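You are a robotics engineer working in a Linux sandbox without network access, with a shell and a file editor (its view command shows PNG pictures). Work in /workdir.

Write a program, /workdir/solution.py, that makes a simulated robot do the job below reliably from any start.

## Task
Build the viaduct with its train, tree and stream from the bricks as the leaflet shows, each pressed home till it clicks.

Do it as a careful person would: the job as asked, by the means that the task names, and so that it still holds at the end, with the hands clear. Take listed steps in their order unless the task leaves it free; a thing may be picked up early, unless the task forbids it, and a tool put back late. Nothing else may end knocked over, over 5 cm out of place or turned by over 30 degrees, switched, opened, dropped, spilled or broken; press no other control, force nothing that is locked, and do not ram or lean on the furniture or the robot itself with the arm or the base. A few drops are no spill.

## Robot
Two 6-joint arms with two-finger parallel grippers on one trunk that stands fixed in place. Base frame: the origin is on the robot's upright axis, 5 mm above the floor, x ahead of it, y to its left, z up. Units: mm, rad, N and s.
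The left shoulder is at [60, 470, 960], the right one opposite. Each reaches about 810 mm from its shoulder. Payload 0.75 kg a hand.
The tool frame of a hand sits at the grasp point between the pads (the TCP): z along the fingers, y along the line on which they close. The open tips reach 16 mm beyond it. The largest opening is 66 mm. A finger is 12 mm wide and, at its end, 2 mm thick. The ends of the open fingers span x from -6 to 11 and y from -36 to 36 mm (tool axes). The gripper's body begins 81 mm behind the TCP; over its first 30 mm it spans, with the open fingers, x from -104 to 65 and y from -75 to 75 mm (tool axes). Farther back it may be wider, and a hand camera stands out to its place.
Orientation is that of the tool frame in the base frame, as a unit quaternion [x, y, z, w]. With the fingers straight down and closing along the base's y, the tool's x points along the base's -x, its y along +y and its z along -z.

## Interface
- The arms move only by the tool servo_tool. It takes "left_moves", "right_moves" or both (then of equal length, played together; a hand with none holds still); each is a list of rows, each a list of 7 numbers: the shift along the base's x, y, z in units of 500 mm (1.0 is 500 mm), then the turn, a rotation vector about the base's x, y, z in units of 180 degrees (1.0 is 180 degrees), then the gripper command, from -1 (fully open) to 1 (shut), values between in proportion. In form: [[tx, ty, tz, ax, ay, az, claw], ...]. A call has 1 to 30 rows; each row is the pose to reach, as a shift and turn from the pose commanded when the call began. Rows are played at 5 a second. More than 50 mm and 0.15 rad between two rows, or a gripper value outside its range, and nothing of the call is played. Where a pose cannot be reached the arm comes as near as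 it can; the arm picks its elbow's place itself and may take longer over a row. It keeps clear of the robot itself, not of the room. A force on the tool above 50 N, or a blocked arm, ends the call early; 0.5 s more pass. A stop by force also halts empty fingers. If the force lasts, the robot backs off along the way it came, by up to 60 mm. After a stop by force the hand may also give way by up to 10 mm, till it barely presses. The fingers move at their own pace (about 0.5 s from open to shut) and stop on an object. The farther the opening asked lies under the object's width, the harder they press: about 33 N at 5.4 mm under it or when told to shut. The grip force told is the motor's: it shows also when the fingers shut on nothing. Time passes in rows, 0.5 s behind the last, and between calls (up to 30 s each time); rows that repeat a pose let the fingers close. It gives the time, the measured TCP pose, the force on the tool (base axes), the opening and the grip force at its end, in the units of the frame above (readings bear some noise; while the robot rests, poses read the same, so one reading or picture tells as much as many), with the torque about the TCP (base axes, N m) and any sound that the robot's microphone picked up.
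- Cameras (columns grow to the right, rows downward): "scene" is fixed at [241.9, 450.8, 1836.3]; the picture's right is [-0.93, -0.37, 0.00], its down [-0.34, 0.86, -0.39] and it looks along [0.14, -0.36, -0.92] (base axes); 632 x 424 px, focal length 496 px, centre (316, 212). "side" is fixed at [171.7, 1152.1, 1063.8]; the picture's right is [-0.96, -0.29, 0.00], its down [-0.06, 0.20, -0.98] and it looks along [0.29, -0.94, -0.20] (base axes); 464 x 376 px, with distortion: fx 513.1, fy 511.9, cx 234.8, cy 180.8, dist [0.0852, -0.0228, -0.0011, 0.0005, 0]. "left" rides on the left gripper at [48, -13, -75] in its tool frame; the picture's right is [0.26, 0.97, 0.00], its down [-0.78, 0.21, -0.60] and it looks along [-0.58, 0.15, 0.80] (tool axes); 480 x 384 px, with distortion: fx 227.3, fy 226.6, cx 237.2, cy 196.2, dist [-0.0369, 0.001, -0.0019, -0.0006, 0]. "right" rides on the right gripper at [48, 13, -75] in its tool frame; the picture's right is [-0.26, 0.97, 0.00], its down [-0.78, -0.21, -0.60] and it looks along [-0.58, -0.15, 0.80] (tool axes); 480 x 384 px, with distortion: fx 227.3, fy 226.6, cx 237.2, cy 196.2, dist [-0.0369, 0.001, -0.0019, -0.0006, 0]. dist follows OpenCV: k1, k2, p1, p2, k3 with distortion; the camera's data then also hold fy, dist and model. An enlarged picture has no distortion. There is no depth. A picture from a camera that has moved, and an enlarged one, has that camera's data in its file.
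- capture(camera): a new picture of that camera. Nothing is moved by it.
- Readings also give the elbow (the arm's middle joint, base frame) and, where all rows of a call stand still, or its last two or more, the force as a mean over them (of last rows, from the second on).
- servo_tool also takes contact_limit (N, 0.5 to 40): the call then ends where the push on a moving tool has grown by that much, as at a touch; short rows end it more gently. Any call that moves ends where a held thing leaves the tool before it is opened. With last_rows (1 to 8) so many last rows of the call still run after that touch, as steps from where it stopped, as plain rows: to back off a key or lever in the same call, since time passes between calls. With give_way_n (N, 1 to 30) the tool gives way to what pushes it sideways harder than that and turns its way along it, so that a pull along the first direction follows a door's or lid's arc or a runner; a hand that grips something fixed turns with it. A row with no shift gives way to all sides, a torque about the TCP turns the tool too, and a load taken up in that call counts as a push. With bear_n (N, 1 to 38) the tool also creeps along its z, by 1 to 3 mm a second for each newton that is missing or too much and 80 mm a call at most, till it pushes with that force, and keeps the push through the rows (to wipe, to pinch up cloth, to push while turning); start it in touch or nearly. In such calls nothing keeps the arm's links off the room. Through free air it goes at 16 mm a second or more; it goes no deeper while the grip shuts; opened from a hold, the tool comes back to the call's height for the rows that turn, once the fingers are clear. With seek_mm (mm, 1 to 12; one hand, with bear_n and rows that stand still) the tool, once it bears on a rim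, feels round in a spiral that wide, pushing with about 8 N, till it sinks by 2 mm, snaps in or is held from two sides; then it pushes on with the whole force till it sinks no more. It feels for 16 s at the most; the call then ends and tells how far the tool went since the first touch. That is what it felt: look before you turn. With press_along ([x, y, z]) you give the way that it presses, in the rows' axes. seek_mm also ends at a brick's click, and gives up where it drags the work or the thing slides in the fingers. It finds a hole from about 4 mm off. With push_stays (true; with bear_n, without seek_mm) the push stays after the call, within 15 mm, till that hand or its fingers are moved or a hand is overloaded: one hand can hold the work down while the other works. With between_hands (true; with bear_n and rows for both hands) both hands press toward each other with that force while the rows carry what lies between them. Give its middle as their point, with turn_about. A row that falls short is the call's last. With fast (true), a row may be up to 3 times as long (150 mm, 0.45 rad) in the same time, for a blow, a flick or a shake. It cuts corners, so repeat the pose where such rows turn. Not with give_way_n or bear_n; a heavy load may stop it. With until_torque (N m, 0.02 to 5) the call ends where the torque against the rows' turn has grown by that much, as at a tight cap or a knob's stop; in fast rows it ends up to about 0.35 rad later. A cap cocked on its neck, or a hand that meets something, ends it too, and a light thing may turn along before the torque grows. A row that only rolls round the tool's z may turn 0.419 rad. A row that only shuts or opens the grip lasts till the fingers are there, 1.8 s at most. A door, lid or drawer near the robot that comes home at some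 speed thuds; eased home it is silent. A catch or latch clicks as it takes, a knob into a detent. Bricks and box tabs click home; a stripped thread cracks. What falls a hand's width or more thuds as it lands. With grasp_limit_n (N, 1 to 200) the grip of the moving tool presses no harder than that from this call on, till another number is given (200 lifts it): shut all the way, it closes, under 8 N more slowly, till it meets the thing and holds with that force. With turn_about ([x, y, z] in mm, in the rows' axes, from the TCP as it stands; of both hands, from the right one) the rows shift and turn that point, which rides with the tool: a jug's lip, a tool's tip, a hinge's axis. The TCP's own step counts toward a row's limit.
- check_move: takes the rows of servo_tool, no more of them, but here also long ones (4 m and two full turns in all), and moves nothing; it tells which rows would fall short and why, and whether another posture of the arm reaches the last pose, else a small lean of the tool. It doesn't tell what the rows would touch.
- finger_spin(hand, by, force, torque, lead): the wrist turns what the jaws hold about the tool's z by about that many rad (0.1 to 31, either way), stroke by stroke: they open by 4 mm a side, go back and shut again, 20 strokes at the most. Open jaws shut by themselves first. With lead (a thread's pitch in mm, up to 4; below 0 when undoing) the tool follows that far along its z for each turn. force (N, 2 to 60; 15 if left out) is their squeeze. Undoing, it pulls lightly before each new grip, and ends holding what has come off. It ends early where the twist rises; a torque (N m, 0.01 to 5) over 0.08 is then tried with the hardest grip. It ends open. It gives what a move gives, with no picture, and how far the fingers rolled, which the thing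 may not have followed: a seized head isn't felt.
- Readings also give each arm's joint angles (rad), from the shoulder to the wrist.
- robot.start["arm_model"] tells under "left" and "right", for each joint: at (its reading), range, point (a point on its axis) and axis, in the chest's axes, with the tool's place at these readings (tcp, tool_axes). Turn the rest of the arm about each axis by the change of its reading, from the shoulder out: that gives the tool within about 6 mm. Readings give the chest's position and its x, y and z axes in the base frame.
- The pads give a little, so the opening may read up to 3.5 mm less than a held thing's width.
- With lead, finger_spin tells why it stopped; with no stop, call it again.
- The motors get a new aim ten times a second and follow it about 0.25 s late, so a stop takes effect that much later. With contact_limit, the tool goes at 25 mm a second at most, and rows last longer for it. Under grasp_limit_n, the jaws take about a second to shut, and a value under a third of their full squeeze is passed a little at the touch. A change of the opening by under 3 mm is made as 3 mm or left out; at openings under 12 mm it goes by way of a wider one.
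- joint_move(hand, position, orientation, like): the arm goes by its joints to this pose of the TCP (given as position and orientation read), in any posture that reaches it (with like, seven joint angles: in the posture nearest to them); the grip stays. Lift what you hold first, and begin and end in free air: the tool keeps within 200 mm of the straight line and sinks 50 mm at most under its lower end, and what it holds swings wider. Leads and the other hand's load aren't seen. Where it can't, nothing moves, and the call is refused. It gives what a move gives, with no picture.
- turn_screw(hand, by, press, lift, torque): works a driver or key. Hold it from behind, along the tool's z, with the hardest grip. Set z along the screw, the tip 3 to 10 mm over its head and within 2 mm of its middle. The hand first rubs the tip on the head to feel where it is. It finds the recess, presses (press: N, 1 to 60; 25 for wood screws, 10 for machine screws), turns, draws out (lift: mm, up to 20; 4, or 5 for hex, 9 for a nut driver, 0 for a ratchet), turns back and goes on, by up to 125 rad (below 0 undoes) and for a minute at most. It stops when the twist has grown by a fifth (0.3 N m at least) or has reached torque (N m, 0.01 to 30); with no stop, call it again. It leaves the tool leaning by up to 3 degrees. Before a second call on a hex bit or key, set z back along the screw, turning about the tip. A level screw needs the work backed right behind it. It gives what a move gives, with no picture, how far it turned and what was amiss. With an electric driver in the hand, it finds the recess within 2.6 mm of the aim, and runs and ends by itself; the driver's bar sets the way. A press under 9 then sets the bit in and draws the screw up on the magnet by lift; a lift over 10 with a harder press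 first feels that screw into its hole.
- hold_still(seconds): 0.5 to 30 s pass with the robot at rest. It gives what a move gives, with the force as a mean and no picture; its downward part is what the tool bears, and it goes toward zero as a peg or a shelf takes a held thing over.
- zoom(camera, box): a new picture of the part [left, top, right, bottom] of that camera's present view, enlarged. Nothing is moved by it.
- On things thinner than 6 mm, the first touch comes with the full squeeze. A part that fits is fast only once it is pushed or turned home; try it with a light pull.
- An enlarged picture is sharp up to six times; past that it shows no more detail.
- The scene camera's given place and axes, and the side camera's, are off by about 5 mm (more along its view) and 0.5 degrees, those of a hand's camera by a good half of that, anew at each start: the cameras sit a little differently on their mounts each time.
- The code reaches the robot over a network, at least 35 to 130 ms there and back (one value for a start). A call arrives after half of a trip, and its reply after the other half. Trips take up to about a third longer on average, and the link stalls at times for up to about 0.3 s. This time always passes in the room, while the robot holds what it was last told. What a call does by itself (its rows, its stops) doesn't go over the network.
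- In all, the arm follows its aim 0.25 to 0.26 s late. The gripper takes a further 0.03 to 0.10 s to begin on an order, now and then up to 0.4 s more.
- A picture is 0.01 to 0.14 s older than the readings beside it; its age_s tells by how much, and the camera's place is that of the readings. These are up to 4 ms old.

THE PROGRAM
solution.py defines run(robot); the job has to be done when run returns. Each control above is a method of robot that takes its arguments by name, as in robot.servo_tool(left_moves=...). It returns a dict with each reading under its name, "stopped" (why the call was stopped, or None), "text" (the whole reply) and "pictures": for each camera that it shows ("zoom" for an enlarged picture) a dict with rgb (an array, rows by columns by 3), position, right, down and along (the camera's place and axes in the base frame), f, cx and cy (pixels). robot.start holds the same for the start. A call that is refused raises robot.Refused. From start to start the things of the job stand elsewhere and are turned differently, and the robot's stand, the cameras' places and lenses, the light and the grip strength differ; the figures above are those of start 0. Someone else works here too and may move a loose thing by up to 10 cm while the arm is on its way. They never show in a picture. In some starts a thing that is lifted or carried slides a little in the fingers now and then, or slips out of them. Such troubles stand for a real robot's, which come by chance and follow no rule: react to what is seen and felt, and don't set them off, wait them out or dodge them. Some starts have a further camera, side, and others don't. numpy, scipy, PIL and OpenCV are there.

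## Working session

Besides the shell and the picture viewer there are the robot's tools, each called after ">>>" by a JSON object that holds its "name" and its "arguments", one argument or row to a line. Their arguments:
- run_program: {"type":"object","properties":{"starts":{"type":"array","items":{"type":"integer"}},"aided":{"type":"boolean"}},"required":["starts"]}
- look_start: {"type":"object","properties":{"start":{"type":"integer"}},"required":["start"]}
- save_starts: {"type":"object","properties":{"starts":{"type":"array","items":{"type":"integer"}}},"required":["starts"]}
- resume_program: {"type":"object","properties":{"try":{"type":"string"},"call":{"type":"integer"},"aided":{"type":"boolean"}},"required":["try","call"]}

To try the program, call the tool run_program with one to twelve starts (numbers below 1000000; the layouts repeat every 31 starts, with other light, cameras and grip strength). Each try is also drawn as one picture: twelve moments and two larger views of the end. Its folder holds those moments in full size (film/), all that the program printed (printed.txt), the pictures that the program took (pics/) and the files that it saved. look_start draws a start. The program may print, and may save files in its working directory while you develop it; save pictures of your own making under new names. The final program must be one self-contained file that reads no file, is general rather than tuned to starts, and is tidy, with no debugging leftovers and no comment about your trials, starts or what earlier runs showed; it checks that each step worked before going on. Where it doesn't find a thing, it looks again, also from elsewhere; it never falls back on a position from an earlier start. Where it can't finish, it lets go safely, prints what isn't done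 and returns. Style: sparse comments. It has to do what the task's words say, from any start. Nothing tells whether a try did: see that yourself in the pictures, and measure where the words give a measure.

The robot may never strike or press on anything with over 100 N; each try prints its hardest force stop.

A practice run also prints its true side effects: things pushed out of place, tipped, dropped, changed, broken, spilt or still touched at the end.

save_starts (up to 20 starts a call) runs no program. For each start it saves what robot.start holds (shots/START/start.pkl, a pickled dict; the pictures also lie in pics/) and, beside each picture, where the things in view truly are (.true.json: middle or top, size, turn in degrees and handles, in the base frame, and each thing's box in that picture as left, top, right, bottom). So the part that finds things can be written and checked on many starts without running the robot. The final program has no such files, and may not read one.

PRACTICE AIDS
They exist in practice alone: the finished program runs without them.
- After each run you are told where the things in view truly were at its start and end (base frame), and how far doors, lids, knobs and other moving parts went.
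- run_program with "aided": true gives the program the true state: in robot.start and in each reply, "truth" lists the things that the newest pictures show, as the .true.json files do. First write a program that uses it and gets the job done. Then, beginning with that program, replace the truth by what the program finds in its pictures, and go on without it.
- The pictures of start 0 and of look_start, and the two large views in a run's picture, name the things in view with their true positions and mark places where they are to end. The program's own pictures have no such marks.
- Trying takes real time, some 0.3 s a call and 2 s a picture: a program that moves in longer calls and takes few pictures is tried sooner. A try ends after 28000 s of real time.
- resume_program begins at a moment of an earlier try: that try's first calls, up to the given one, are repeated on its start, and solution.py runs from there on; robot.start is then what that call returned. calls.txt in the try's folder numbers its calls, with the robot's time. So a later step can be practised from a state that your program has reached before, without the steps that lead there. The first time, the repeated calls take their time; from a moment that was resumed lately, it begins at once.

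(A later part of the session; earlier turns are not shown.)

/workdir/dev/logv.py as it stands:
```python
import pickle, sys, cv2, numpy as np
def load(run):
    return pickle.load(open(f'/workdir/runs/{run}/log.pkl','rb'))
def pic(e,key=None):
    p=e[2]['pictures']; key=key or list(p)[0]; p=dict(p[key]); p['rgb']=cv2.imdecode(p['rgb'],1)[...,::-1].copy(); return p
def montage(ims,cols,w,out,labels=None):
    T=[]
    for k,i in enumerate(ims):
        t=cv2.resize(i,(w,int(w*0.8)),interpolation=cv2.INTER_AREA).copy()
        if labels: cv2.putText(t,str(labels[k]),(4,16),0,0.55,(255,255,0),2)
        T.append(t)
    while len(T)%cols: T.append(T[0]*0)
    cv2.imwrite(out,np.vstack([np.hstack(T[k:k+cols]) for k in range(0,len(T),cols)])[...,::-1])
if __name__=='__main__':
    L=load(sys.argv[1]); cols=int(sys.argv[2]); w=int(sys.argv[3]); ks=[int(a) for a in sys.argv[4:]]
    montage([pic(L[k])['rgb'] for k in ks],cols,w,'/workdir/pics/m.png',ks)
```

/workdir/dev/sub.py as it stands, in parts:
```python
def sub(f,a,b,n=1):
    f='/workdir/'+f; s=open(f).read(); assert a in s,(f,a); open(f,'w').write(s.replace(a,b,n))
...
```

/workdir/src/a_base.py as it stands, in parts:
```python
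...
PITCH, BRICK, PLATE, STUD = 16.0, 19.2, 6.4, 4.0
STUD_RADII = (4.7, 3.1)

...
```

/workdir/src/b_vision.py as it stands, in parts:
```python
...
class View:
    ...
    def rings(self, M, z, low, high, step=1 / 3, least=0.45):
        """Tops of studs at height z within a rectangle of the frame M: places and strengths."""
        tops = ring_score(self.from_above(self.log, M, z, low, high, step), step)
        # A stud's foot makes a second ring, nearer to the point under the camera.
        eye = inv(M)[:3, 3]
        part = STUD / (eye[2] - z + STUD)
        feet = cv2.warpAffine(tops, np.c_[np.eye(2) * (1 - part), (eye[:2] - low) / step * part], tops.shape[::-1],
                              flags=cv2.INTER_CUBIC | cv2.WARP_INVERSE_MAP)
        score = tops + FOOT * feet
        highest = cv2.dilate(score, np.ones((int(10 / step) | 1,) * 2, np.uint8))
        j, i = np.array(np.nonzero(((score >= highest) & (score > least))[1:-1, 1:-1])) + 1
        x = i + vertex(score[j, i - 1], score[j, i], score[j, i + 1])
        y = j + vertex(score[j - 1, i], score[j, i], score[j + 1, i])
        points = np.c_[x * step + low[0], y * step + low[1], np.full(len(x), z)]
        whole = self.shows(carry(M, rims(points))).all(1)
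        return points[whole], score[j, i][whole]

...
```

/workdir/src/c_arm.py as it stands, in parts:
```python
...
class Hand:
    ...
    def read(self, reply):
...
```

```bash
cd /workdir && cat src/g_*.py; cat dev/trace.py dev/spy.py dev/x_limit.py dev/tr.py dev/st.py dev/sub.py
```

```text
# ---------------------------------------------------------------- building

class Builder:
    def __init__(self, robot):
        self.robot, self.site = robot, Site(TABLE_GUESS)
        self.hands = [Hand(robot, side) for side in ("left", "right")]
        self.placer = None

    def prepare(self):
        for hand in self.hands:
            hand.take_command()
            hand.swing(hand.angles(hand.berth))
            hand.parked = True
        site = self.site
        site.survey(self.robot)
        site.lay_out()
        site.base.T = min((site.base.T @ flat(0, 0, 0, turn) for turn in (0, np.pi)), key=self.effort)

    def effort(self, T):
        """How hard the model is to build on the base plate taken this way round."""
        site, total = copy(self.site), 0
        site.base = Piece(site.base.name, T)
        site.model, site.loose = [site.base], []
        for entry in site.to_do:
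            target = site.target(*entry)
            way = cheapest(Planner(site, self.hands, target, target).ways_to_place())
            total += way.cost ** 2 if way else 1000
            site.model.append(target)
        return total

    def build(self):
        while self.site.to_do:
            name = self.site.to_do[0][0]
            self.persist(self.bring, f"setting the {name} in place")
            self.persist(self.press_home, f"pressing the {name} home")

    def persist(self, action, what):
        for _ in range(10):
            try:
                if action():
                    return
            except Trouble as trouble:
                print(f"While {what}: {trouble}. Looking again.")
                self.recover()
        raise Trouble(f"{what} failed")

    def bring(self):
        """Brings the next piece one move nearer to its place; tells whether it is there."""
        target = self.site.target(*self.site.to_do[0])
        planners = [Planner(self.site, self.hands, piece, target) for piece in self.site.loose
                    if piece.name == target.name]
        move = direct = cheapest(planner.direct() for planner in planners)
        if not direct or direct.cost > RELAY_COST:
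            move = cheapest([direct] + [planner.relay() for planner in planners])
        if not move:
            self.drag(cheapest(planner.drag() for planner in planners))
        elif self.lift(move):
            if move is direct:
                return self.place(move)
            self.set_down(move.hand, move.end)
        return False

    def recover(self):
        self.clear_hands()
        self.site.survey(self.robot)

    def clear_hands(self):
        for hand in self.hands:
            if not hand.parked:
                hand.slide(shift(z=HOVER) @ hand.tip())
                hand.take_command()
                if hand.held and hand.opening > 20:
                    self.set_down(hand, hand.origin)
                hand.held = None
                self.park(hand)

    def park(self, hand):
        if not hand.parked:
            self.travel(hand, hand.berth, OPEN)
            hand.parked = True

    def call_up(self, hand):
        """Clears the other hand away; a hand that is used for the first time finds its fingers and its bearings."""
        for other in self.hands:
            if other is not hand:
                self.park(other)
        if hand.calibrated:
            return
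        pieces, shoulder = self.site.model + self.site.loose, hand.arm.shoulder[:2]
        nearest = sorted((piece.T[:2, 3] - shoulder for piece in pieces), key=norm)[:4]
        x, y = outward = np.mean(nearest, 0)
        at = shoulder + outward * min(norm(outward) - 40, 540) / norm(outward)
        self.travel(hand, grip(np.arctan2(-y, -x), 0, (*at, self.site.table + 170)), OPEN)
        hand.mount, share = locate_fingers(hand.picture(FINGER_VIEW), hand.mount, hand.opening)
        for box in (WHOLE_VIEW, CLOSE_VIEW):
            sight_all(hand, hand.picture(box), pieces, self.site.table)
        hand.calibrated = True

    def travel(self, hand, goal, opening):
        """Goes by the lowest free way to the goal, or to the lowest free place above it."""
        relief, points = self.site.relief(without=hand.held), hand_points(max(opening, hand.opening))
        if hand.held:
            points = np.r_[points, carry(hand.hold, piece_points(hand.held))]
        raised = np.array([shift(z=z) for z in range(0, 300, 5)]) @ goal
        start, goal = hand.tip(), raised[(relief.gap(raised, points, True) > 0).argmax()]
        for level in np.arange(min(start[2, 3], goal[2, 3]), 1100, 15):
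            up, over = (shift(z=max(0, level - T[2, 3])) @ T for T in (start, goal))
            way = np.linspace(hand.angles(up), hand.angles(over), 40)
            if relief.gap(np.array([hand.tip(q) for q in way]), points, True).min() > 6:
                break
        hand.asked = opening
        stops = hand.line(start, up) + [way[-1]] + hand.line(over, goal)
        hand.swing(*stops)

    def approach(self, move):
        """Brings the fingers just above a loose piece by the hand's camera; tells whether the move still suits it."""
        hand, piece = move.hand, move.piece
        self.call_up(hand)
        others = [other for other in self.site.model + self.site.loose if other is not piece]
        self.travel(hand, shift(z=HOVER) @ piece.T @ move.grasp, PICK_OPENING)
        for _ in range(3):
            before = piece.T
            sight(hand, hand.picture(CLOSE_VIEW), [piece], others)
            above = shift(z=piece.top + 8 - move.grasp[2, 3]) @ piece.T @ move.grasp
            if norm((piece.T - before)[:2, 3]) > 6 or hand.arm.room(hand.angles(piece.T @ move.grasp)) < 0.02:
                return False
            if norm((hand.tip() - above)[:2, 3]) < 6:
                break
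            hand.slide(above)
        return True

    def lift(self, move):
        hand, piece = move.hand, move.piece
        if not self.approach(move):
            return False
        hand.reach(piece.T @ move.grasp, 2.5 if piece.height == BRICK else 1.2)
        hand.open_to(0)
        if not 27 < hand.opening < 34:
            hand.open_to(PICK_OPENING)
            raise Trouble("the fingers did not get hold of it")
        x, _, z, _, lean, _ = untwist(inv(hand.tip()) @ piece.T @ move.grasp)
        hand.held, hand.origin, hand.hold = piece, piece.T, twist((x, 0, z, 0, lean, 0)) @ inv(move.grasp)
        hand.slide(shift(z=HOVER) @ hand.tip())
        return True

    def check_hold(self, hand):
        """Measures how the piece lies in the fingers; gives the picture."""
        if hand.opening < 20:
            raise Trouble("it slipped out of the fingers")
        view, piece = hand.picture(CLOSE_VIEW), hand.held
        axes = np.kron(np.eye(2), hand.hold[:3, :3])
        prior = axes.T @ spread(2.5, 0.7, 2.5, 0.02, 0.08, 0.1 if piece.kind.shape == "round" else 0.02) @ axes
        M, share = fit_piece(view, inv(hand.mount) @ hand.hold, piece, prior)
        if share < 0.35:
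            raise Trouble("it lies askew in the fingers")
        hand.hold = hand.mount @ M
        piece.T = hand.tip() @ hand.hold
        return view

    def set_down(self, hand, T):
        self.travel(hand, shift(z=10) @ T @ inv(hand.hold), 0)
        hand.slide(shift(z=-0.5) @ T @ inv(hand.hold))
        self.let_go(hand, T, PICK_OPENING)

    def let_go(self, hand, T, opening):
        hand.open_to(opening)
        hand.held.T, hand.held = T, None
        hand.slide(shift(z=HOVER) @ hand.tip())

    def drag(self, move):
        if not move:
            raise Trouble("none is seen within reach")
        hand, piece = move.hand, move.piece
        if not self.approach(move):
            return
        hand.asked = 0
        hand.reach(shift(z=12) @ piece.T @ move.grasp, 3)
        start, end = (shift(z=-2) @ T @ move.grasp for T in (piece.T, move.end))
        hand.follow(hand.q, [hand.angles(start)] * 2 + [hand.angles(T) for T in np.linspace(start, end, 12)])
        piece.T = hand.tip() @ inv(move.grasp)
        piece.T = flat(*piece.T[:2, 3], self.site.table, yaw_of(move.end))
        hand.slide(shift(z=HOVER) @ hand.tip())

    def offset(self, hand, seat):
        """The pose of the held piece relative to its place in the model, from one picture."""
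        view = self.check_hold(hand)
        return inv(hand.mount @ sight(hand, view, self.site.model, self.site.loose) @ seat) @ hand.hold

    def place(self, move):
        """Pecks with the held piece until it sinks onto its studs, then presses it down and lets go."""
        site, hand, piece = self.site, move.hand, move.piece
        seat, target = inv(site.base.T) @ move.end, Piece(piece.name, move.end)
        joints, aside = site.joints(target) * (1, 1, 0), site.free_side(target)

        def aim(height, away=0.0):
            return site.base.T @ seat @ shift(*aside * away, height) @ inv(hand.hold)

        def misses():
            moved = carry(self.offset(hand, seat), joints) - joints
            return norm(moved[:, :2]).max(), moved[:, 2].max(), moved[:, 2].mean()

        self.travel(hand, aim(25, 6), 0)
        height = misses()[2]
        while height > 30:
            hand.slide(aim(height - 15, 6))
            height = min(misses()[2], height - 15)
        hand.slide(aim(10, 5))
        misses()
        hand.clicked, goal = False, (7.5, 2)
        for peck in range(45):
            hand.dab(aim(*goal))
            wide, highest, height = misses()
            if height > 15 or hand.force[2] > 25:
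                raise Trouble("something is in the way")
            if highest < STUD - 0.25 or wide < 0.45 and height < STUD + 0.7:
                hand.press(min(12 + 1.7 * len(joints), 24))
                if misses()[1] < STUD - 0.4:
                    break
            else:
                hand.correct(aim(goal[0] if height > STUD + 0.6 else height, goal[1]))
                if wide < 3 or peck > 1:
                    goal = 2.3, 0.2
        else:
            raise Trouble("it does not find its studs")
        site.add(piece, site.base.T @ seat)
        self.placer = hand
        self.let_go(hand, piece.T, RELEASE_OPENING)
        return True

    def gap_under(self, hand, piece):
        """How far a piece of the model stands proud of its place."""
        view = hand.picture(CLOSE_VIEW)
        M = sight(hand, view, self.site.model[:-1], self.site.loose + [piece]) @ piece.seat
        piece.T = self.site.base.T @ piece.seat
        seen, share = fit_piece(view, M, piece, spread(0.3, 0.3, 2, 0.03, 0.03, 0.01), self.site.model[:-1])
        return carry(inv(M) @ seen, piece_points(piece))[:, 2].max()

    def press_home(self):
        """Presses on the newest piece with the fingertips, unless it has clicked and lies flush."""
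        hand, piece = self.placer, self.site.model[-1]
        x = self.site.joints(piece)[:, 0]
        if hand.parked:
            self.call_up(hand)
            self.travel(hand, shift(z=HOVER) @ piece.T @ inv(hand.hold), RELEASE_OPENING)
        ends = [x.mean()] * 2 if np.ptp(x) < 20 else [x.min() + 8, x.max() - 8]
        for at, force in zip([x.mean()] + ends * 2, (20, 26, 26, 32, 32)):
            gap = self.gap_under(hand, piece)
            if hand.clicked and gap < 1:
                return True
            spot = np.array([min(at, piece.studs[:, 0].max() + 5), 0, piece.height + 1])
            touch = pose((piece.T @ inv(hand.hold))[:3, :3], carry(piece.T, spot))
            hand.asked = 0
            hand.reach(shift(z=11) @ touch, 3)
            hand.follow(hand.q, [hand.angles(shift(z=z) @ touch) for z in (4, 0)])
            hand.press(force)
            hand.slide(shift(z=24) @ touch)
            hand.open_to(RELEASE_OPENING)
        return self.gap_under(hand, piece) < 1


def run(robot):
    builder = Builder(robot)
    try:
        builder.prepare()
        builder.build()
    except Trouble as trouble:
        print(f"Not finished: {trouble}. Still to add: {', '.join(entry[0] for entry in builder.site.to_do)}.")
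    builder.clear_hands()

# ---- dev tracing
import traceback
from copy import deepcopy
_run = run
CK, PK, B = [], {}, []
def fmt(s): return np.r_[s[:3], s[3:] / DEG]
def _k(): return len(SPY.log) - 1 + K0
def _say(*a): print('#%d' % _k(), *a, file=TR, flush=True)
def _wrap(cls, name, after=None, before=None):
    f = getattr(cls, name)
    def g(self, *a, **k):
        if before: before(self, *a, **k)
        r = f(self, *a, **k)
        if after: after(r, self, *a, **k)
        return r
    setattr(cls, name, g)
def _plain(o, memo):
    if id(o) in memo: return memo[id(o)]
    if isinstance(o, (Builder, Hand, Arm, Site, Piece)):
        d = memo[id(o)] = {'__c': type(o).__name__}
        d.update({k: _plain(v, memo) for k, v in o.__dict__.items() if k not in ('robot', 'kind')}); return d
    if isinstance(o, list): return [_plain(v, memo) for v in o]
    return deepcopy(o)
def _rich(o, memo, robot):
    if id(o) in memo: return memo[id(o)]
    if isinstance(o, dict) and '__c' in o:
        c = globals()[o['__c']]; x = memo[id(o)] = c.__new__(c)
        x.__dict__.update({k: _rich(v, memo, robot) for k, v in o.items() if k != '__c'})
        if c is Piece: x.kind = KINDS[x.name]
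        if c in (Builder, Hand): x.robot = robot
        return x
    if isinstance(o, list): return [_rich(v, memo, robot) for v in o]
    return deepcopy(o)
def _ck(b, *a):
    B[:] = [b]; CK.append((_k(), _plain(b, {}))); _say('==', b.site.to_do[0][:2], 't=%.0f real=%.0f' % (max(h.reply['time_s'] for h in b.hands), time.time() - T0))
def _mv(kind):
    return lambda b, m, *a: m and _say(kind, m.hand.side, m.piece.name, 'cost %.1f' % m.cost, m.piece.T[:2, 3].round(), round(yaw_of(m.piece.T) / DEG), 'lean %.0f' % (np.arcsin(-m.grasp[2, 0]) / DEG), '->', None if m.end is None else m.end[:3, 3].round())
def _trace():
    global sight, fit_piece, locate_fingers
    _wrap(Builder, 'bring', before=_ck)
    _wrap(Builder, 'lift', before=_mv('lift')); _wrap(Builder, 'drag', before=_mv('drag'))
    _wrap(Builder, 'offset', lambda r, b, h, s: _say('  off', fmt(untwist(r)), 'hold', h.hold[:3, 3].round(1), 'sh %.2f' % LAST[0], 'base', b.site.base.T[:2, 3].round(1), 'F', h.force[2]))
    _wrap(Builder, 'gap_under', lambda r, b, *a: _say('  gap %.2f sh %.2f' % (r, LAST[0])))
    _wrap(Hand, 'picture', before=lambda h, box: B and PK.update({_k() + 1: _plain(B[0], {})}))
    _wrap(Site, 'survey', before=lambda *a: B and PK.update({_k() + 1: _plain(B[0], {})}))
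    _wrap(Hand, 'press', lambda r, h, f, *a, **k: _say('  press', f, h.clicked))
    _wrap(Hand, 'reach', lambda r, h, T, *a: _say('  reach', (h.tip() - T)[:3, 3].round(1)))
    _wrap(Hand, 'read', lambda r, h, rep: (rep.get('heard') or rep.get('stopped')) and _say('  !', rep.get('heard'), rep.get('stopped')))
    _wrap(Site, 'survey', lambda r, s, *a: _say('survey', len(s.loose), 'of', len(s.to_do), 'table %.1f' % s.table, s.base.T[:2, 3].round()))
    s0, f0, l0 = sight, fit_piece, locate_fingers
    def sight(hand, view, body, *a, **k):
        T, t = body[0].T, hand.tip(); r = s0(hand, view, body, *a, **k); d = fmt(untwist(inv(T) @ body[0].T)); e = (hand.tip() - t)[:3, 3]
        if len(body[0].studs) < 50 or norm(e) > 1.5: _say('  sight', body[0].name, d[[0, 1, 5]].round(1), 'hand', e.round(1))
        return r
    def fit_piece(*a, **k):
        r = f0(*a, **k); LAST[0] = r[1]; return r
    def locate_fingers(*a):
        r = l0(*a); _say('fingers %.2f' % r[1]); return r
    def init(s, *a): Exception.__init__(s, *a); _say('TROUBLE', *a)
    Trouble.__init__ = init
LAST = [0]
def run(robot):
    global SPY, K0, TR, T0
    SPY = Spy(robot); TR = open('trace.txt', 'w'); T0 = time.time(); K0 = RESUME[1] if RESUME else 0; _trace()
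    try:
        if RESUME:
            b = _rich([s for k, s in pickle.load(open('/workdir/runs/%s/ck.pkl' % RESUME[0], 'rb')) if k == K0][-1], {}, SPY)
            try: b.build()
            except Trouble as e: print('Not finished', e)
            b.clear_hands()
        else: _run(SPY)
    except Exception: _say(traceback.format_exc()); print('EXC', traceback.format_exc()[-200:])
    finally: _say('END real=%.0f' % (time.time() - T0)); SPY.save(); pickle.dump(CK, open('ck.pkl', 'wb')); pickle.dump((K0, PK), open('pk.pkl', 'wb'))
import pickle, time
np.set_printoptions(suppress=True, linewidth=200, precision=2)
class Spy:
    def __init__(s, robot):
        s.robot = robot; s.start = robot.start; s.Refused = robot.Refused; s.log = [('start', {}, s.pack(robot.start), 0)]
    def pack(s, r):
        r = dict(r); r['pictures'] = {k: {**p, 'rgb': cv2.imencode('.jpg', p['rgb'][..., ::-1], [cv2.IMWRITE_JPEG_QUALITY, 95, cv2.IMWRITE_JPEG_SAMPLING_FACTOR, cv2.IMWRITE_JPEG_SAMPLING_FACTOR_444])[1]} for k, p in r.get('pictures', {}).items()}
        return r
    def __getattr__(s, name):
        def call(**kw):
            t = time.time(); r = getattr(s.robot, name)(**kw); s.log.append((name, kw, s.pack(r), time.time() - t)); return r
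        return call
    def save(s): pickle.dump(s.log, open('log.pkl', 'wb'))
    def peek(s, P, k=6, cam='side'):
        v = View(s.start['pictures'][cam]); u = v.pixels(carry(inv(v.T), np.array(P, float))); h = v.size / k / 2
        try: return s.zoom(camera=cam, box=[int(a) for a in np.r_[u - h, u + h]])
        except s.Refused as e: print('peek', e)
_rec=Builder.recover; NREC=[0]
def _r(b,*a):
    NREC[0]+=1
    if NREC[0]>5: raise RuntimeError('too many troubles')
    _rec(b,*a)
Builder.recover=_r
# compact digest of a run's trace: one line per move
import sys,re
for run in sys.argv[1:]:
    print('---',run); line=''; n=0
    def flush():
        global line,n
        if n: line+=' o%d'%n; n=0
    for l in open(f'/workdir/runs/{run}/trace.txt'):
        w=l.split()
        if not l.startswith('#'): flush(); line+='\n'+l.rstrip()[:150]; continue
        if w[1]=='off': n+=1; continue
        if w[1] in('reach','fingers'): continue
        if w[1]=='sight':
            v=[float(a) for a in re.findall(r'-?\d+\.\d*',l)]
            if max(map(abs,v))>5: flush(); line+=' S(%s)'%' '.join('%.0f'%a for a in v)
            continue
        flush()
        if w[1]=='==': print(line) if line else 0; line=w[0]+' '+w[-1][5:]+'s'
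        elif w[1] in('lift','drag'): line+=' %s %s %s c%s ln%s'%(w[1],w[2][0],' '.join(w[3:w.index('cost')]).replace(' brick',''),w[w.index('cost')+1],w[w.index('lean')+1])
        elif w[1]=='press': line+=' P'+w[2][:2]
        elif w[1]=='gap': line+=' g'+w[2]
        elif w[1]=='!': line+=' !'+' '.join(a for a in w[2:] if a!='None')[:100]
        else: line+=' '+' '.join(w[1:])[:70]
    flush(); print(line)
# exec me: state(run,k) -> builder, hand, view as they were at picture k; draw(view,hand,pieces)
exec(open('/workdir/dev/lib.py').read()); from replay import *
from copy import deepcopy
_s=open('/workdir/dev/trace.py').read(); exec(_s[_s.index('def _rich'):_s.index('def _ck')])
_cache={}
def opened(run):
    if run not in _cache: _cache[run]=(load(run),)+pickle.load(open(f'/workdir/runs/{run}/pk.pkl','rb'))
    return _cache[run]
def state(run,k):
    L,K0,PK=opened(run); r=Replay(L); r.k=k-K0-1; b=_rich(PK[k],{},r); e=L[k-K0]
    if e[1]['camera']=='scene': return b,None,View(pic(e))
    h=[h for h in b.hands if h.side==e[1]['camera']][0]
    return b,h,h.picture(0)
def draw(view,camera,pieces,im=None,s=2):
    im=cv2.resize(view.rgb,None,fx=s,fy=s,interpolation=cv2.INTER_CUBIC) if im is None else im
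    for p in pieces:
        P=carry(p.T,p.studs); ok=in_sight(view,camera,P,pieces)
        for u in view.pixels(carry(inv(camera),P[ok])): cv2.circle(im,tuple(int(a) for a in (u+.5)*s),3,(255,0,255),-1)
    return im
if __name__=='__main__' and len(sys.argv)>3 and sys.argv[0].endswith('st.py'):
    ims=[]; w=int(sys.argv[1]); lab=[]
    for a in sys.argv[2:]:
        if 'start' in a: run=a; continue
        a=min(k for k in opened(run)[2] if k>=int(a)); b,h,v=state(run,a); lab.append(a)
        if h and h.held: h.held.T=h.tip()@h.hold
        ims.append(draw(v,h.camera() if h else v.T,b.site.model+b.site.loose))
    montage(ims,min(len(ims),max(1,1500//w)),w,'/workdir/pics/m.png',lab)
def sub(f,a,b,n=1):
    f='/workdir/'+f; s=open(f).read(); assert a in s,(f,a); open(f,'w').write(s.replace(a,b,n))
def between(f,a,b,new):
    f='/workdir/'+f; s=open(f).read(); i=s.index(a); j=s.index(b,i+1) if b else len(s); open(f,'w').write(s[:i]+new+s[j:])
```

```bash
cd /workdir && python3 dev/tr.py 017_start3 017_start0; ls runs/017_start3 runs/017_start3/film; ls dev pics; cat dev/lib.py dev/replay.py dev/mock.py
```

```text
--- 017_start3
 survey 19 of 19 table 728.3 [379. 178.]
#21 17s lift l beige c0.5 ln-0 o6 !click P18 o1 g0.27
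#48 80s lift l beige c0.3 ln-0 o6 !click P18 o1 g0.35
#71 128s lift r beige c7.1 ln-0
#89 165s lift l beige c0.4 ln-0 o5 !click P18 o1 g0.38
#112 217s lift l grey c3.1 ln20 o6 !click P18 o1 g0.14
#136 264s lift l grey c4.0 ln20 S(18 -1 0 0 0 0)
#138 268s lift l grey c4.1 ln-22 o6 P18 o1 g1.26 !click P20 g0.97
#166 334s lift r grey c7.0 ln-12
#176 360s lift l grey c0.3 ln-0 o4 P18 o2 !click P18 o1 g0.24
#201 425s lift l arch c3.4 ln20 TROUBLE no studs where the base plate should be survey 13 of 13 table 728.3 [373. 182.]
#232 469s lift l arch c3.5 ln20 o8 !click P18 o1 g0.54
#259 533s lift r arch c7.2 ln-12
#270 567s lift l arch c0.3 ln-0 o7 !click P18 o1 g0.67
#295 624s lift l deck plate c0.4 ln-0 o18 !click P24 o1 g3.16 P20 g3.45 P26 g3.20 P26 g3.42 Traceback (most recent call last):
  File "solution.py", line 1441, in run
    else: _run(SPY)
          ~~~~^^^^^
  File "solution.py", line 1351, in run
    builder.build()
    ~~~~~~~~~~~~~^^
  File "solution.py", line 1121, in build
    self.persist(self.press_home, f"pressing the {name} home")
    ~~~~~~~~~~~~^^^^^^^^^^^^^^^^^^^^^^^^^^^^^^^^^^^^^^^^^^^^^^
  File "solution.py", line 1126, in persist
    if action():
       ~~~~~~^^
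  File "solution.py", line 1341, in press_home
    hand.press(force)
    ~~~~~~~~~~^^^^^^^
  File "solution.py", line 1385, in g
    r = f(self, *a, **k)
  File "solution.py", line 574, in press
    self.send([self.command - give * force * part for part in (0.4, 0.8, 1, 1, 0)])
    ~~~~~~~~~^^^^^^^^^^^^^^^^^^^^^^^^^^^^^^^^^^^^^^^^^^^^^^^^^^^^^^^^^^^^^^^^^^^^^^
  File "solution.py", line 484, in send
    self.read(self.robot.servo_tool(**{self.side + "_moves": rows}))
              ~~~~~~~~~~~~~~~~~~~~~^^^^^^^^^^^^^^^^^^^^^^^^^^^^^^^^
  File "solution.py", line 1365, in call
    t = time.time(); r = getattr(s.robot, name)(**kw); s.log.append((name, kw, s.pack(r), time.time() - t)); return r
                         ~~~~~~~~~~~~~~~~~~~~~~^^^^^^
           ~~~~~~~~~~~~^^
Refused: row 5 steps farther than a row can; nothing moved
 END real=821
--- 017_start0
 survey 19 of 19 table 731.3 [431. 134.]
#19 20s lift l beige c0.5 ln-0 o8 P18 o1 g0.65 !click P20 g0.52
#56 117s lift r beige c8.4 ln-0
#70 149s lift l beige c2.1 ln-12 o4 !click P18 o1 g1.11 P20 g0.90
#97 213s lift r beige c5.4 ln-22 o4 !click P18 o1 g0.70
#116 256s lift l grey c0.7 ln-0 o11 !click P18 o1 g0.56
#149 343s lift l grey c1.5 ln10 o6 !click P18 o1 g0.87
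#172 384s lift l grey c3.5 ln-12 o10 !click P18 o1 g0.38
#202 459s lift l arch c3.7 ln-22 o12 !click P18 TROUBLE the base plate is not where it was !thud, thud survey 11 of 13 table 731.3 [ 310. -187.]
#256 587s TROUBLE none is seen within reach survey 11 of 13 table 731.3 [ 310. -187.]
#270 597s TROUBLE none is seen within reach survey 11 of 13 table 731.3 [ 310. -187.]
#284 608s TROUBLE none is seen within reach survey 11 of 13 table 731.3 [ 310. -187.]
#298 618s TROUBLE none is seen within reach survey 11 of 13 table 731.3 [ 310. -187.]
#312 628s TROUBLE none is seen within reach Traceback (most recent call last):
  File "solution.py", line 1126, in persist
    if action():
       ~~~~~~^^
  File "solution.py", line 1385, in g
    r = f(self, *a, **k)
  File "solution.py", line 1142, in bring
    self.drag(cheapest(planner.drag() for planner in planners))
    ~~~~~~~~~^^^^^^^^^^^^^^^^^^^^^^^^^^^^^^^^^^^^^^^^^^^^^^^^^^
  File "solution.py", line 1385, in g
    r = f(self, *a, **k)
  File "solution.py", line 1258, in drag
    raise Trouble("none is seen within reach")
<run_path>.Trouble: none is seen within reach

During handling of the above exception, another exception occurred:

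Traceback (most recent call last):
  File "solution.py", line 1441, in run
    else: _run(SPY)
          ~~~~^^^^^
  File "solution.py", line 1351, in run
    builder.build()
    ~~~~~~~~~~~~~^^
  File "solution.py", line 1120, in build
    self.persist(self.bring, f"setting the {name} in place")
    ~~~~~~~~~~~~^^^^^^^^^^^^^^^^^^^^^^^^^^^^^^^^^^^^^^^^^^^^
  File "solution.py", line 1130, in persist
    self.recover()
    ~~~~~~~~~~~~^^
  File "solution.py", line 1448, in _r
    if NREC[0]>5: raise RuntimeError('too many troubles')
                  ^^^^^^^^^^^^^^^^^^^^^^^^^^^^^^^^^^^^^^^
RuntimeError: too many troubles
 END real=628
runs/017_start3:
calls.txt
ck.pkl
film
film.png
log.pkl
pics
pk.pkl
printed.txt
solution.py
trace.txt

runs/017_start3/film:
00_0s.png
01_22s.png
02_43s.png
03_69s.png
04_96s.png
05_120s.png
06_153s.png
07_185s.png
08_236s.png
09_283s.png
10_336s.png
11_413s.png
dev:
calls.py
crops.py
e3.py
e3lib.py
e4.py
e5.py
e6.py
e7.py
e8.py
e9.py
explib.py
kin0.py
lib.py
logv.py
mock.py
replay.py
spy.py
st.py
sub.py
t_plan.py
t_rings.py
t_survey.py
tr.py
trace.py
vis0.py
x_limit.py

pics:
leaf.png
leaf2.png
m.png
m2.png
import sys,pickle,json,glob; sys.path.insert(0,'/workdir/dev')
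for f in sorted(glob.glob('/workdir/src/*.py')): exec(compile(open(f).read(),f,'exec'))
np.set_printoptions(suppress=True,precision=2,linewidth=200)
def start(n): return pickle.load(open(f'/workdir/shots/{n}/start.pkl','rb'))
def things(n): return json.load(open(f'/workdir/shots/{n}/pics/000_scene.true.json'))['things']
TN={'green base':'base plate','beige two-by-two':'beige brick','grey two-by-two':'grey brick','beige two-by-six':'arch','dark grey':'deck plate','black':'black brick','yellow':'yellow brick','red two-by-two brick':'red brick','red two-by-two sloped':'red slope'}
def true_pieces(tr):
    return [Piece(v,flat(*t['centre'][:2],t['foot_top_z'][0],t['yaw']*DEG)) for t in tr for k,v in TN.items() if t['name'].startswith(k)]
def fmt(s): return np.r_[s[:3],s[3:]/DEG]
import sys; sys.path.insert(0,'/workdir/dev')
from logv import *
class Done(Exception): pass
def unpack(r):
    r=dict(r); r['pictures']={k:{**p,'rgb':cv2.imdecode(p['rgb'],1)[...,::-1].copy()} for k,p in r.get('pictures',{}).items()}; return r
class Replay:
    class Refused(Exception): pass
    def __init__(s,log,stop=None):
        s.full=log; s.start=unpack(log[0][2]); s.k=0; s.stop=stop or len(log)-1
    def __getattr__(s,name):
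        def call(**kw):
            if s.k>=s.stop: raise Done()
            s.k+=1; e=s.full[s.k]
            if e[0]!=name: raise Done(f'diverged at {s.k}: {e[0]} vs {name}')
            return unpack(e[2])
        return call
# runs solution.py on a kinematic stand-in without vision: python3 dev/mock.py START...
import sys,os,json,pickle
exec(open('/workdir/dev/lib.py').read()); exec(compile(open('/workdir/solution.py').read(),'/workdir/solution.py','exec'))
os.makedirs('/tmp/mock',exist_ok=True); os.chdir('/tmp/mock')
class Mock:
    class Refused(Exception): pass
    def __init__(s,n):
        s.start=start(n); s.H={k:Hand(s,k) for k in ('left','right')}; s.T={k:h.arm.tool(h.q) for k,h in s.H.items()}; s.w={k:66 for k in s.T}; s.t=s.n=0
    def reply(s):
        r={'stopped':None,'time_s':s.t,'pictures':{},'heard':'click' if s.n==5 else None}
        for k,T in s.T.items():
            q=s.H[k].arm.angles(T); r.update({k+'_joint angles':np.insert(q,2,0),k+'_position':s.H[k].arm.tool(q)[:3,3],k+'_gripper_width':s.w[k],k+'_contact_force':[0,0,0]})
        return r
    def servo_tool(s,**kw):
        k='left' if 'left_moves' in kw else 'right'; rows=np.array(kw[k+'_moves']); assert len(rows)<=30; T0=P=s.T[k]; s.n=len(rows)
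        for row in rows:
            T=pose(rot(row[3:6]*np.pi)@T0[:3,:3],T0[:3,3]+500*row[:3]); d=untwist(inv(P)@T); P=T
            assert norm(d[:3])<50 and norm(d[3:])<.15 and abs(row[6])<=1,d
            if s.H[k].arm.room(s.H[k].arm.angles(T))<=0: print('limit',k,s.H[k].arm.angles(T))
        s.T[k]=T; s.w[k]=max(31,(1-row[6])*33); s.t+=len(rows)*.2+.7; return s.reply()
    def joint_move(s,hand,position,orientation,like): s.T[hand]=pose(Rotation.from_quat(orientation).as_matrix(),position); return s.reply()
    def hold_still(s,seconds): return s.reply()
    def zoom(s,camera,box): return {'pictures':{'zoom':s.start['pictures'][camera]}}
def survey(s,robot,*a):
    if s.base.T is None:
        T=true_pieces(things(N)); s.table=T[0].T[2,3]; s.base.T=T[0].T; s.loose=T[1:]; s.lay_out(); rng=np.random.default_rng(N)
        for name in list(KINDS)[-4:]:
            p=Piece(name,np.eye(4)); f=Planner(s,[],p,p).free_spots(); p.T=f[rng.integers(len(f))]; s.loose.append(p)
Site.survey=survey
sight=lambda hand,view,body,*a,**k: inv(hand.camera())@body[0].T
fit_piece=lambda view,M,*a,**k:(M,1.)
sight_all=lambda *a:None
locate_fingers=lambda v,m,o:(m,1.)
for N in map(int,sys.argv[1:]):
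    m=Mock(N); run(m); print(N,'sim time',round(m.t)); _trace=lambda:None
```

View /workdir/start0/pics/000_scene.png

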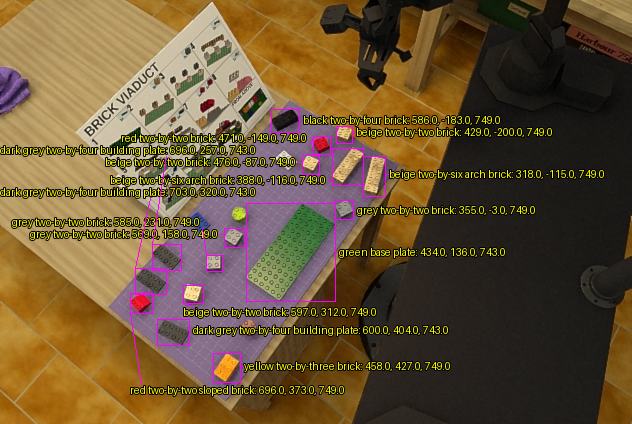

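```bash
cd /workdir && sed -i 's/^STUD_RADII = (4.7, 3.1)/STUD_RADII = (4.7, 3.1)/' src/a_base.py && python3 - <<'E'
exec(open('/workdir/dev/sub.py').read())
sub('src/b_vision.py','score = tops + FOOT * feet','score = tops + 0.35 * feet')
E
awk '/^#295/{f=1} f' runs/017_start3/trace.txt | grep '^#' | cut -c1-170; python3 dev/st.py 500 017_start3 303 335 343 346 352 364
```

```text
#295   gap 0.67 sh 0.98
#295 == ('deck plate', 3) t=352 real=624
#295 lift left deck plate cost 0.4 [509. 355.] 84 lean -0 -> [361. 115. 792.]
#297   sight deck plate [-0.7 -0.1  0.1] hand [0.  0.4 0.2]
#298   reach [-0.6  0.1  0.8]
#302   sight base plate [-0.1 -0.4  0.3] hand [-0.1  0.2  2.7]
#302   off [-1.78 -1.07 24.98 -0.11  0.3  -0.22] hold [-0.1  0.1  3.1] sh 0.98 base [376.6 179.1] F -0.1
#304   off [ 0.53  0.72 10.74 -0.05  0.21 -0.26] hold [-0.  0.  3.] sh 0.95 base [376.6 179.1] F 1.0
#306   off [ 0.87  0.27  7.52  0.19 -0.34 -0.42] hold [-0.1  0.1  3.1] sh 0.96 base [376.5 179.2] F 2.3
#308   off [ 0.23 -0.3   5.64  0.29 -0.42 -0.05] hold [-0.2  0.1  3.2] sh 0.88 base [376.9 178.8] F 8.9
#310   off [ 0.25 -0.3   5.41  0.11  0.18 -0.01] hold [-0.2  0.1  3.2] sh 0.89 base [376.4 179.6] F 11.7
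#312   off [ 0.29 -0.38  5.4   0.48 -0.02 -0.09] hold [-0.2  0.1  3.3] sh 0.88 base [377.3 178.8] F 12.8
#314   off [ 0.32 -0.36  5.37  0.27  0.13 -0.03] hold [-0.2  0.1  3.3] sh 0.88 base [377.6 178.4] F 15.9
#316   off [ 0.33 -0.34  5.18  0.46  0.11 -0.05] hold [-0.2  0.1  3.3] sh 0.87 base [378.7 177.3] F 15.2
#318   off [ 0.36 -0.35  5.22  0.6  -0.1  -0.07] hold [-0.3  0.1  3.3] sh 0.83 base [379.8 175.4] F 18.8
#320   off [ 0.43 -0.3   5.07  0.86 -0.15 -0.06] hold [-0.3  0.1  3.4] sh 0.83 base [382.2 171.9] F 21.0
#322   off [ 0.29 -0.4   5.16  0.27  0.31 -0.08] hold [-0.2  0.1  3.2] sh 0.87 base [384.2 168.2] F 17.6
#324   off [ 0.14 -0.42  5.37  0.42  0.57 -0.03] hold [-0.  0.  3.] sh 0.96 base [385.4 166.6] F 19.4
#326   off [ 0.08 -0.4   5.41  0.27  0.44 -0.09] hold [0.1 0.  2.8] sh 0.98 base [387.6 163.9] F 21.3
#328   off [ 0.07 -0.36  5.05  1.1   0.24 -0.11] hold [0.2 0.  2.7] sh 0.98 base [392.3 158.3] F 20.3
#330   off [ 0.03 -0.37  5.12  0.64 -0.24 -0.06] hold [0.3 0.1 2.6] sh 0.98 base [396.  153.7] F 19.9
#332   off [ 0.03 -0.33  4.82  0.8  -0.39 -0.11] hold [0.4 0.1 2.5] sh 0.97 base [399.9 148.7] F 18.3
#334   off [-0.01 -0.31  4.79  0.54 -0.44  0.02] hold [0.5 0.1 2.3] sh 0.99 base [405.6 143.1] F 13.3
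#336   off [-0.03 -0.27  4.61  0.16 -0.64  0.09] hold [0.5 0.1 2.3] sh 0.98 base [409.3 140.3] F 11.0
#337   ! click None
#337   press 24 True
#338   off [-0.24 -0.73  1.48  0.4   0.23 -0.33] hold [0.4 0.2 1.4] sh 1.00 base [411.  138.1] F 10.1
#341   gap 3.16 sh 0.99
#342   reach [ 0.1 -1.1  1.8]
#344   press 20 True
#347   gap 3.45 sh 0.99
#348   reach [-0.  -0.6 -0.6]
#350   press 26 True
#353   gap 3.20 sh 0.98
#354   reach [-1.2  0.2 -0.6]
#356   press 26 True
#359   gap 3.42 sh 0.98
#360   reach [ 0.4 -0.6 -0.5]
#361 Traceback (most recent call last):
#361 END real=821Traceback (most recent call last):
  File "/workdir/dev/st.py", line 24, in <module>
    a=min(k for k in opened(run)[2] if k>=int(a)); b,h,v=state(run,a); lab.append(a)
ValueError: min() iterable argument is empty
```

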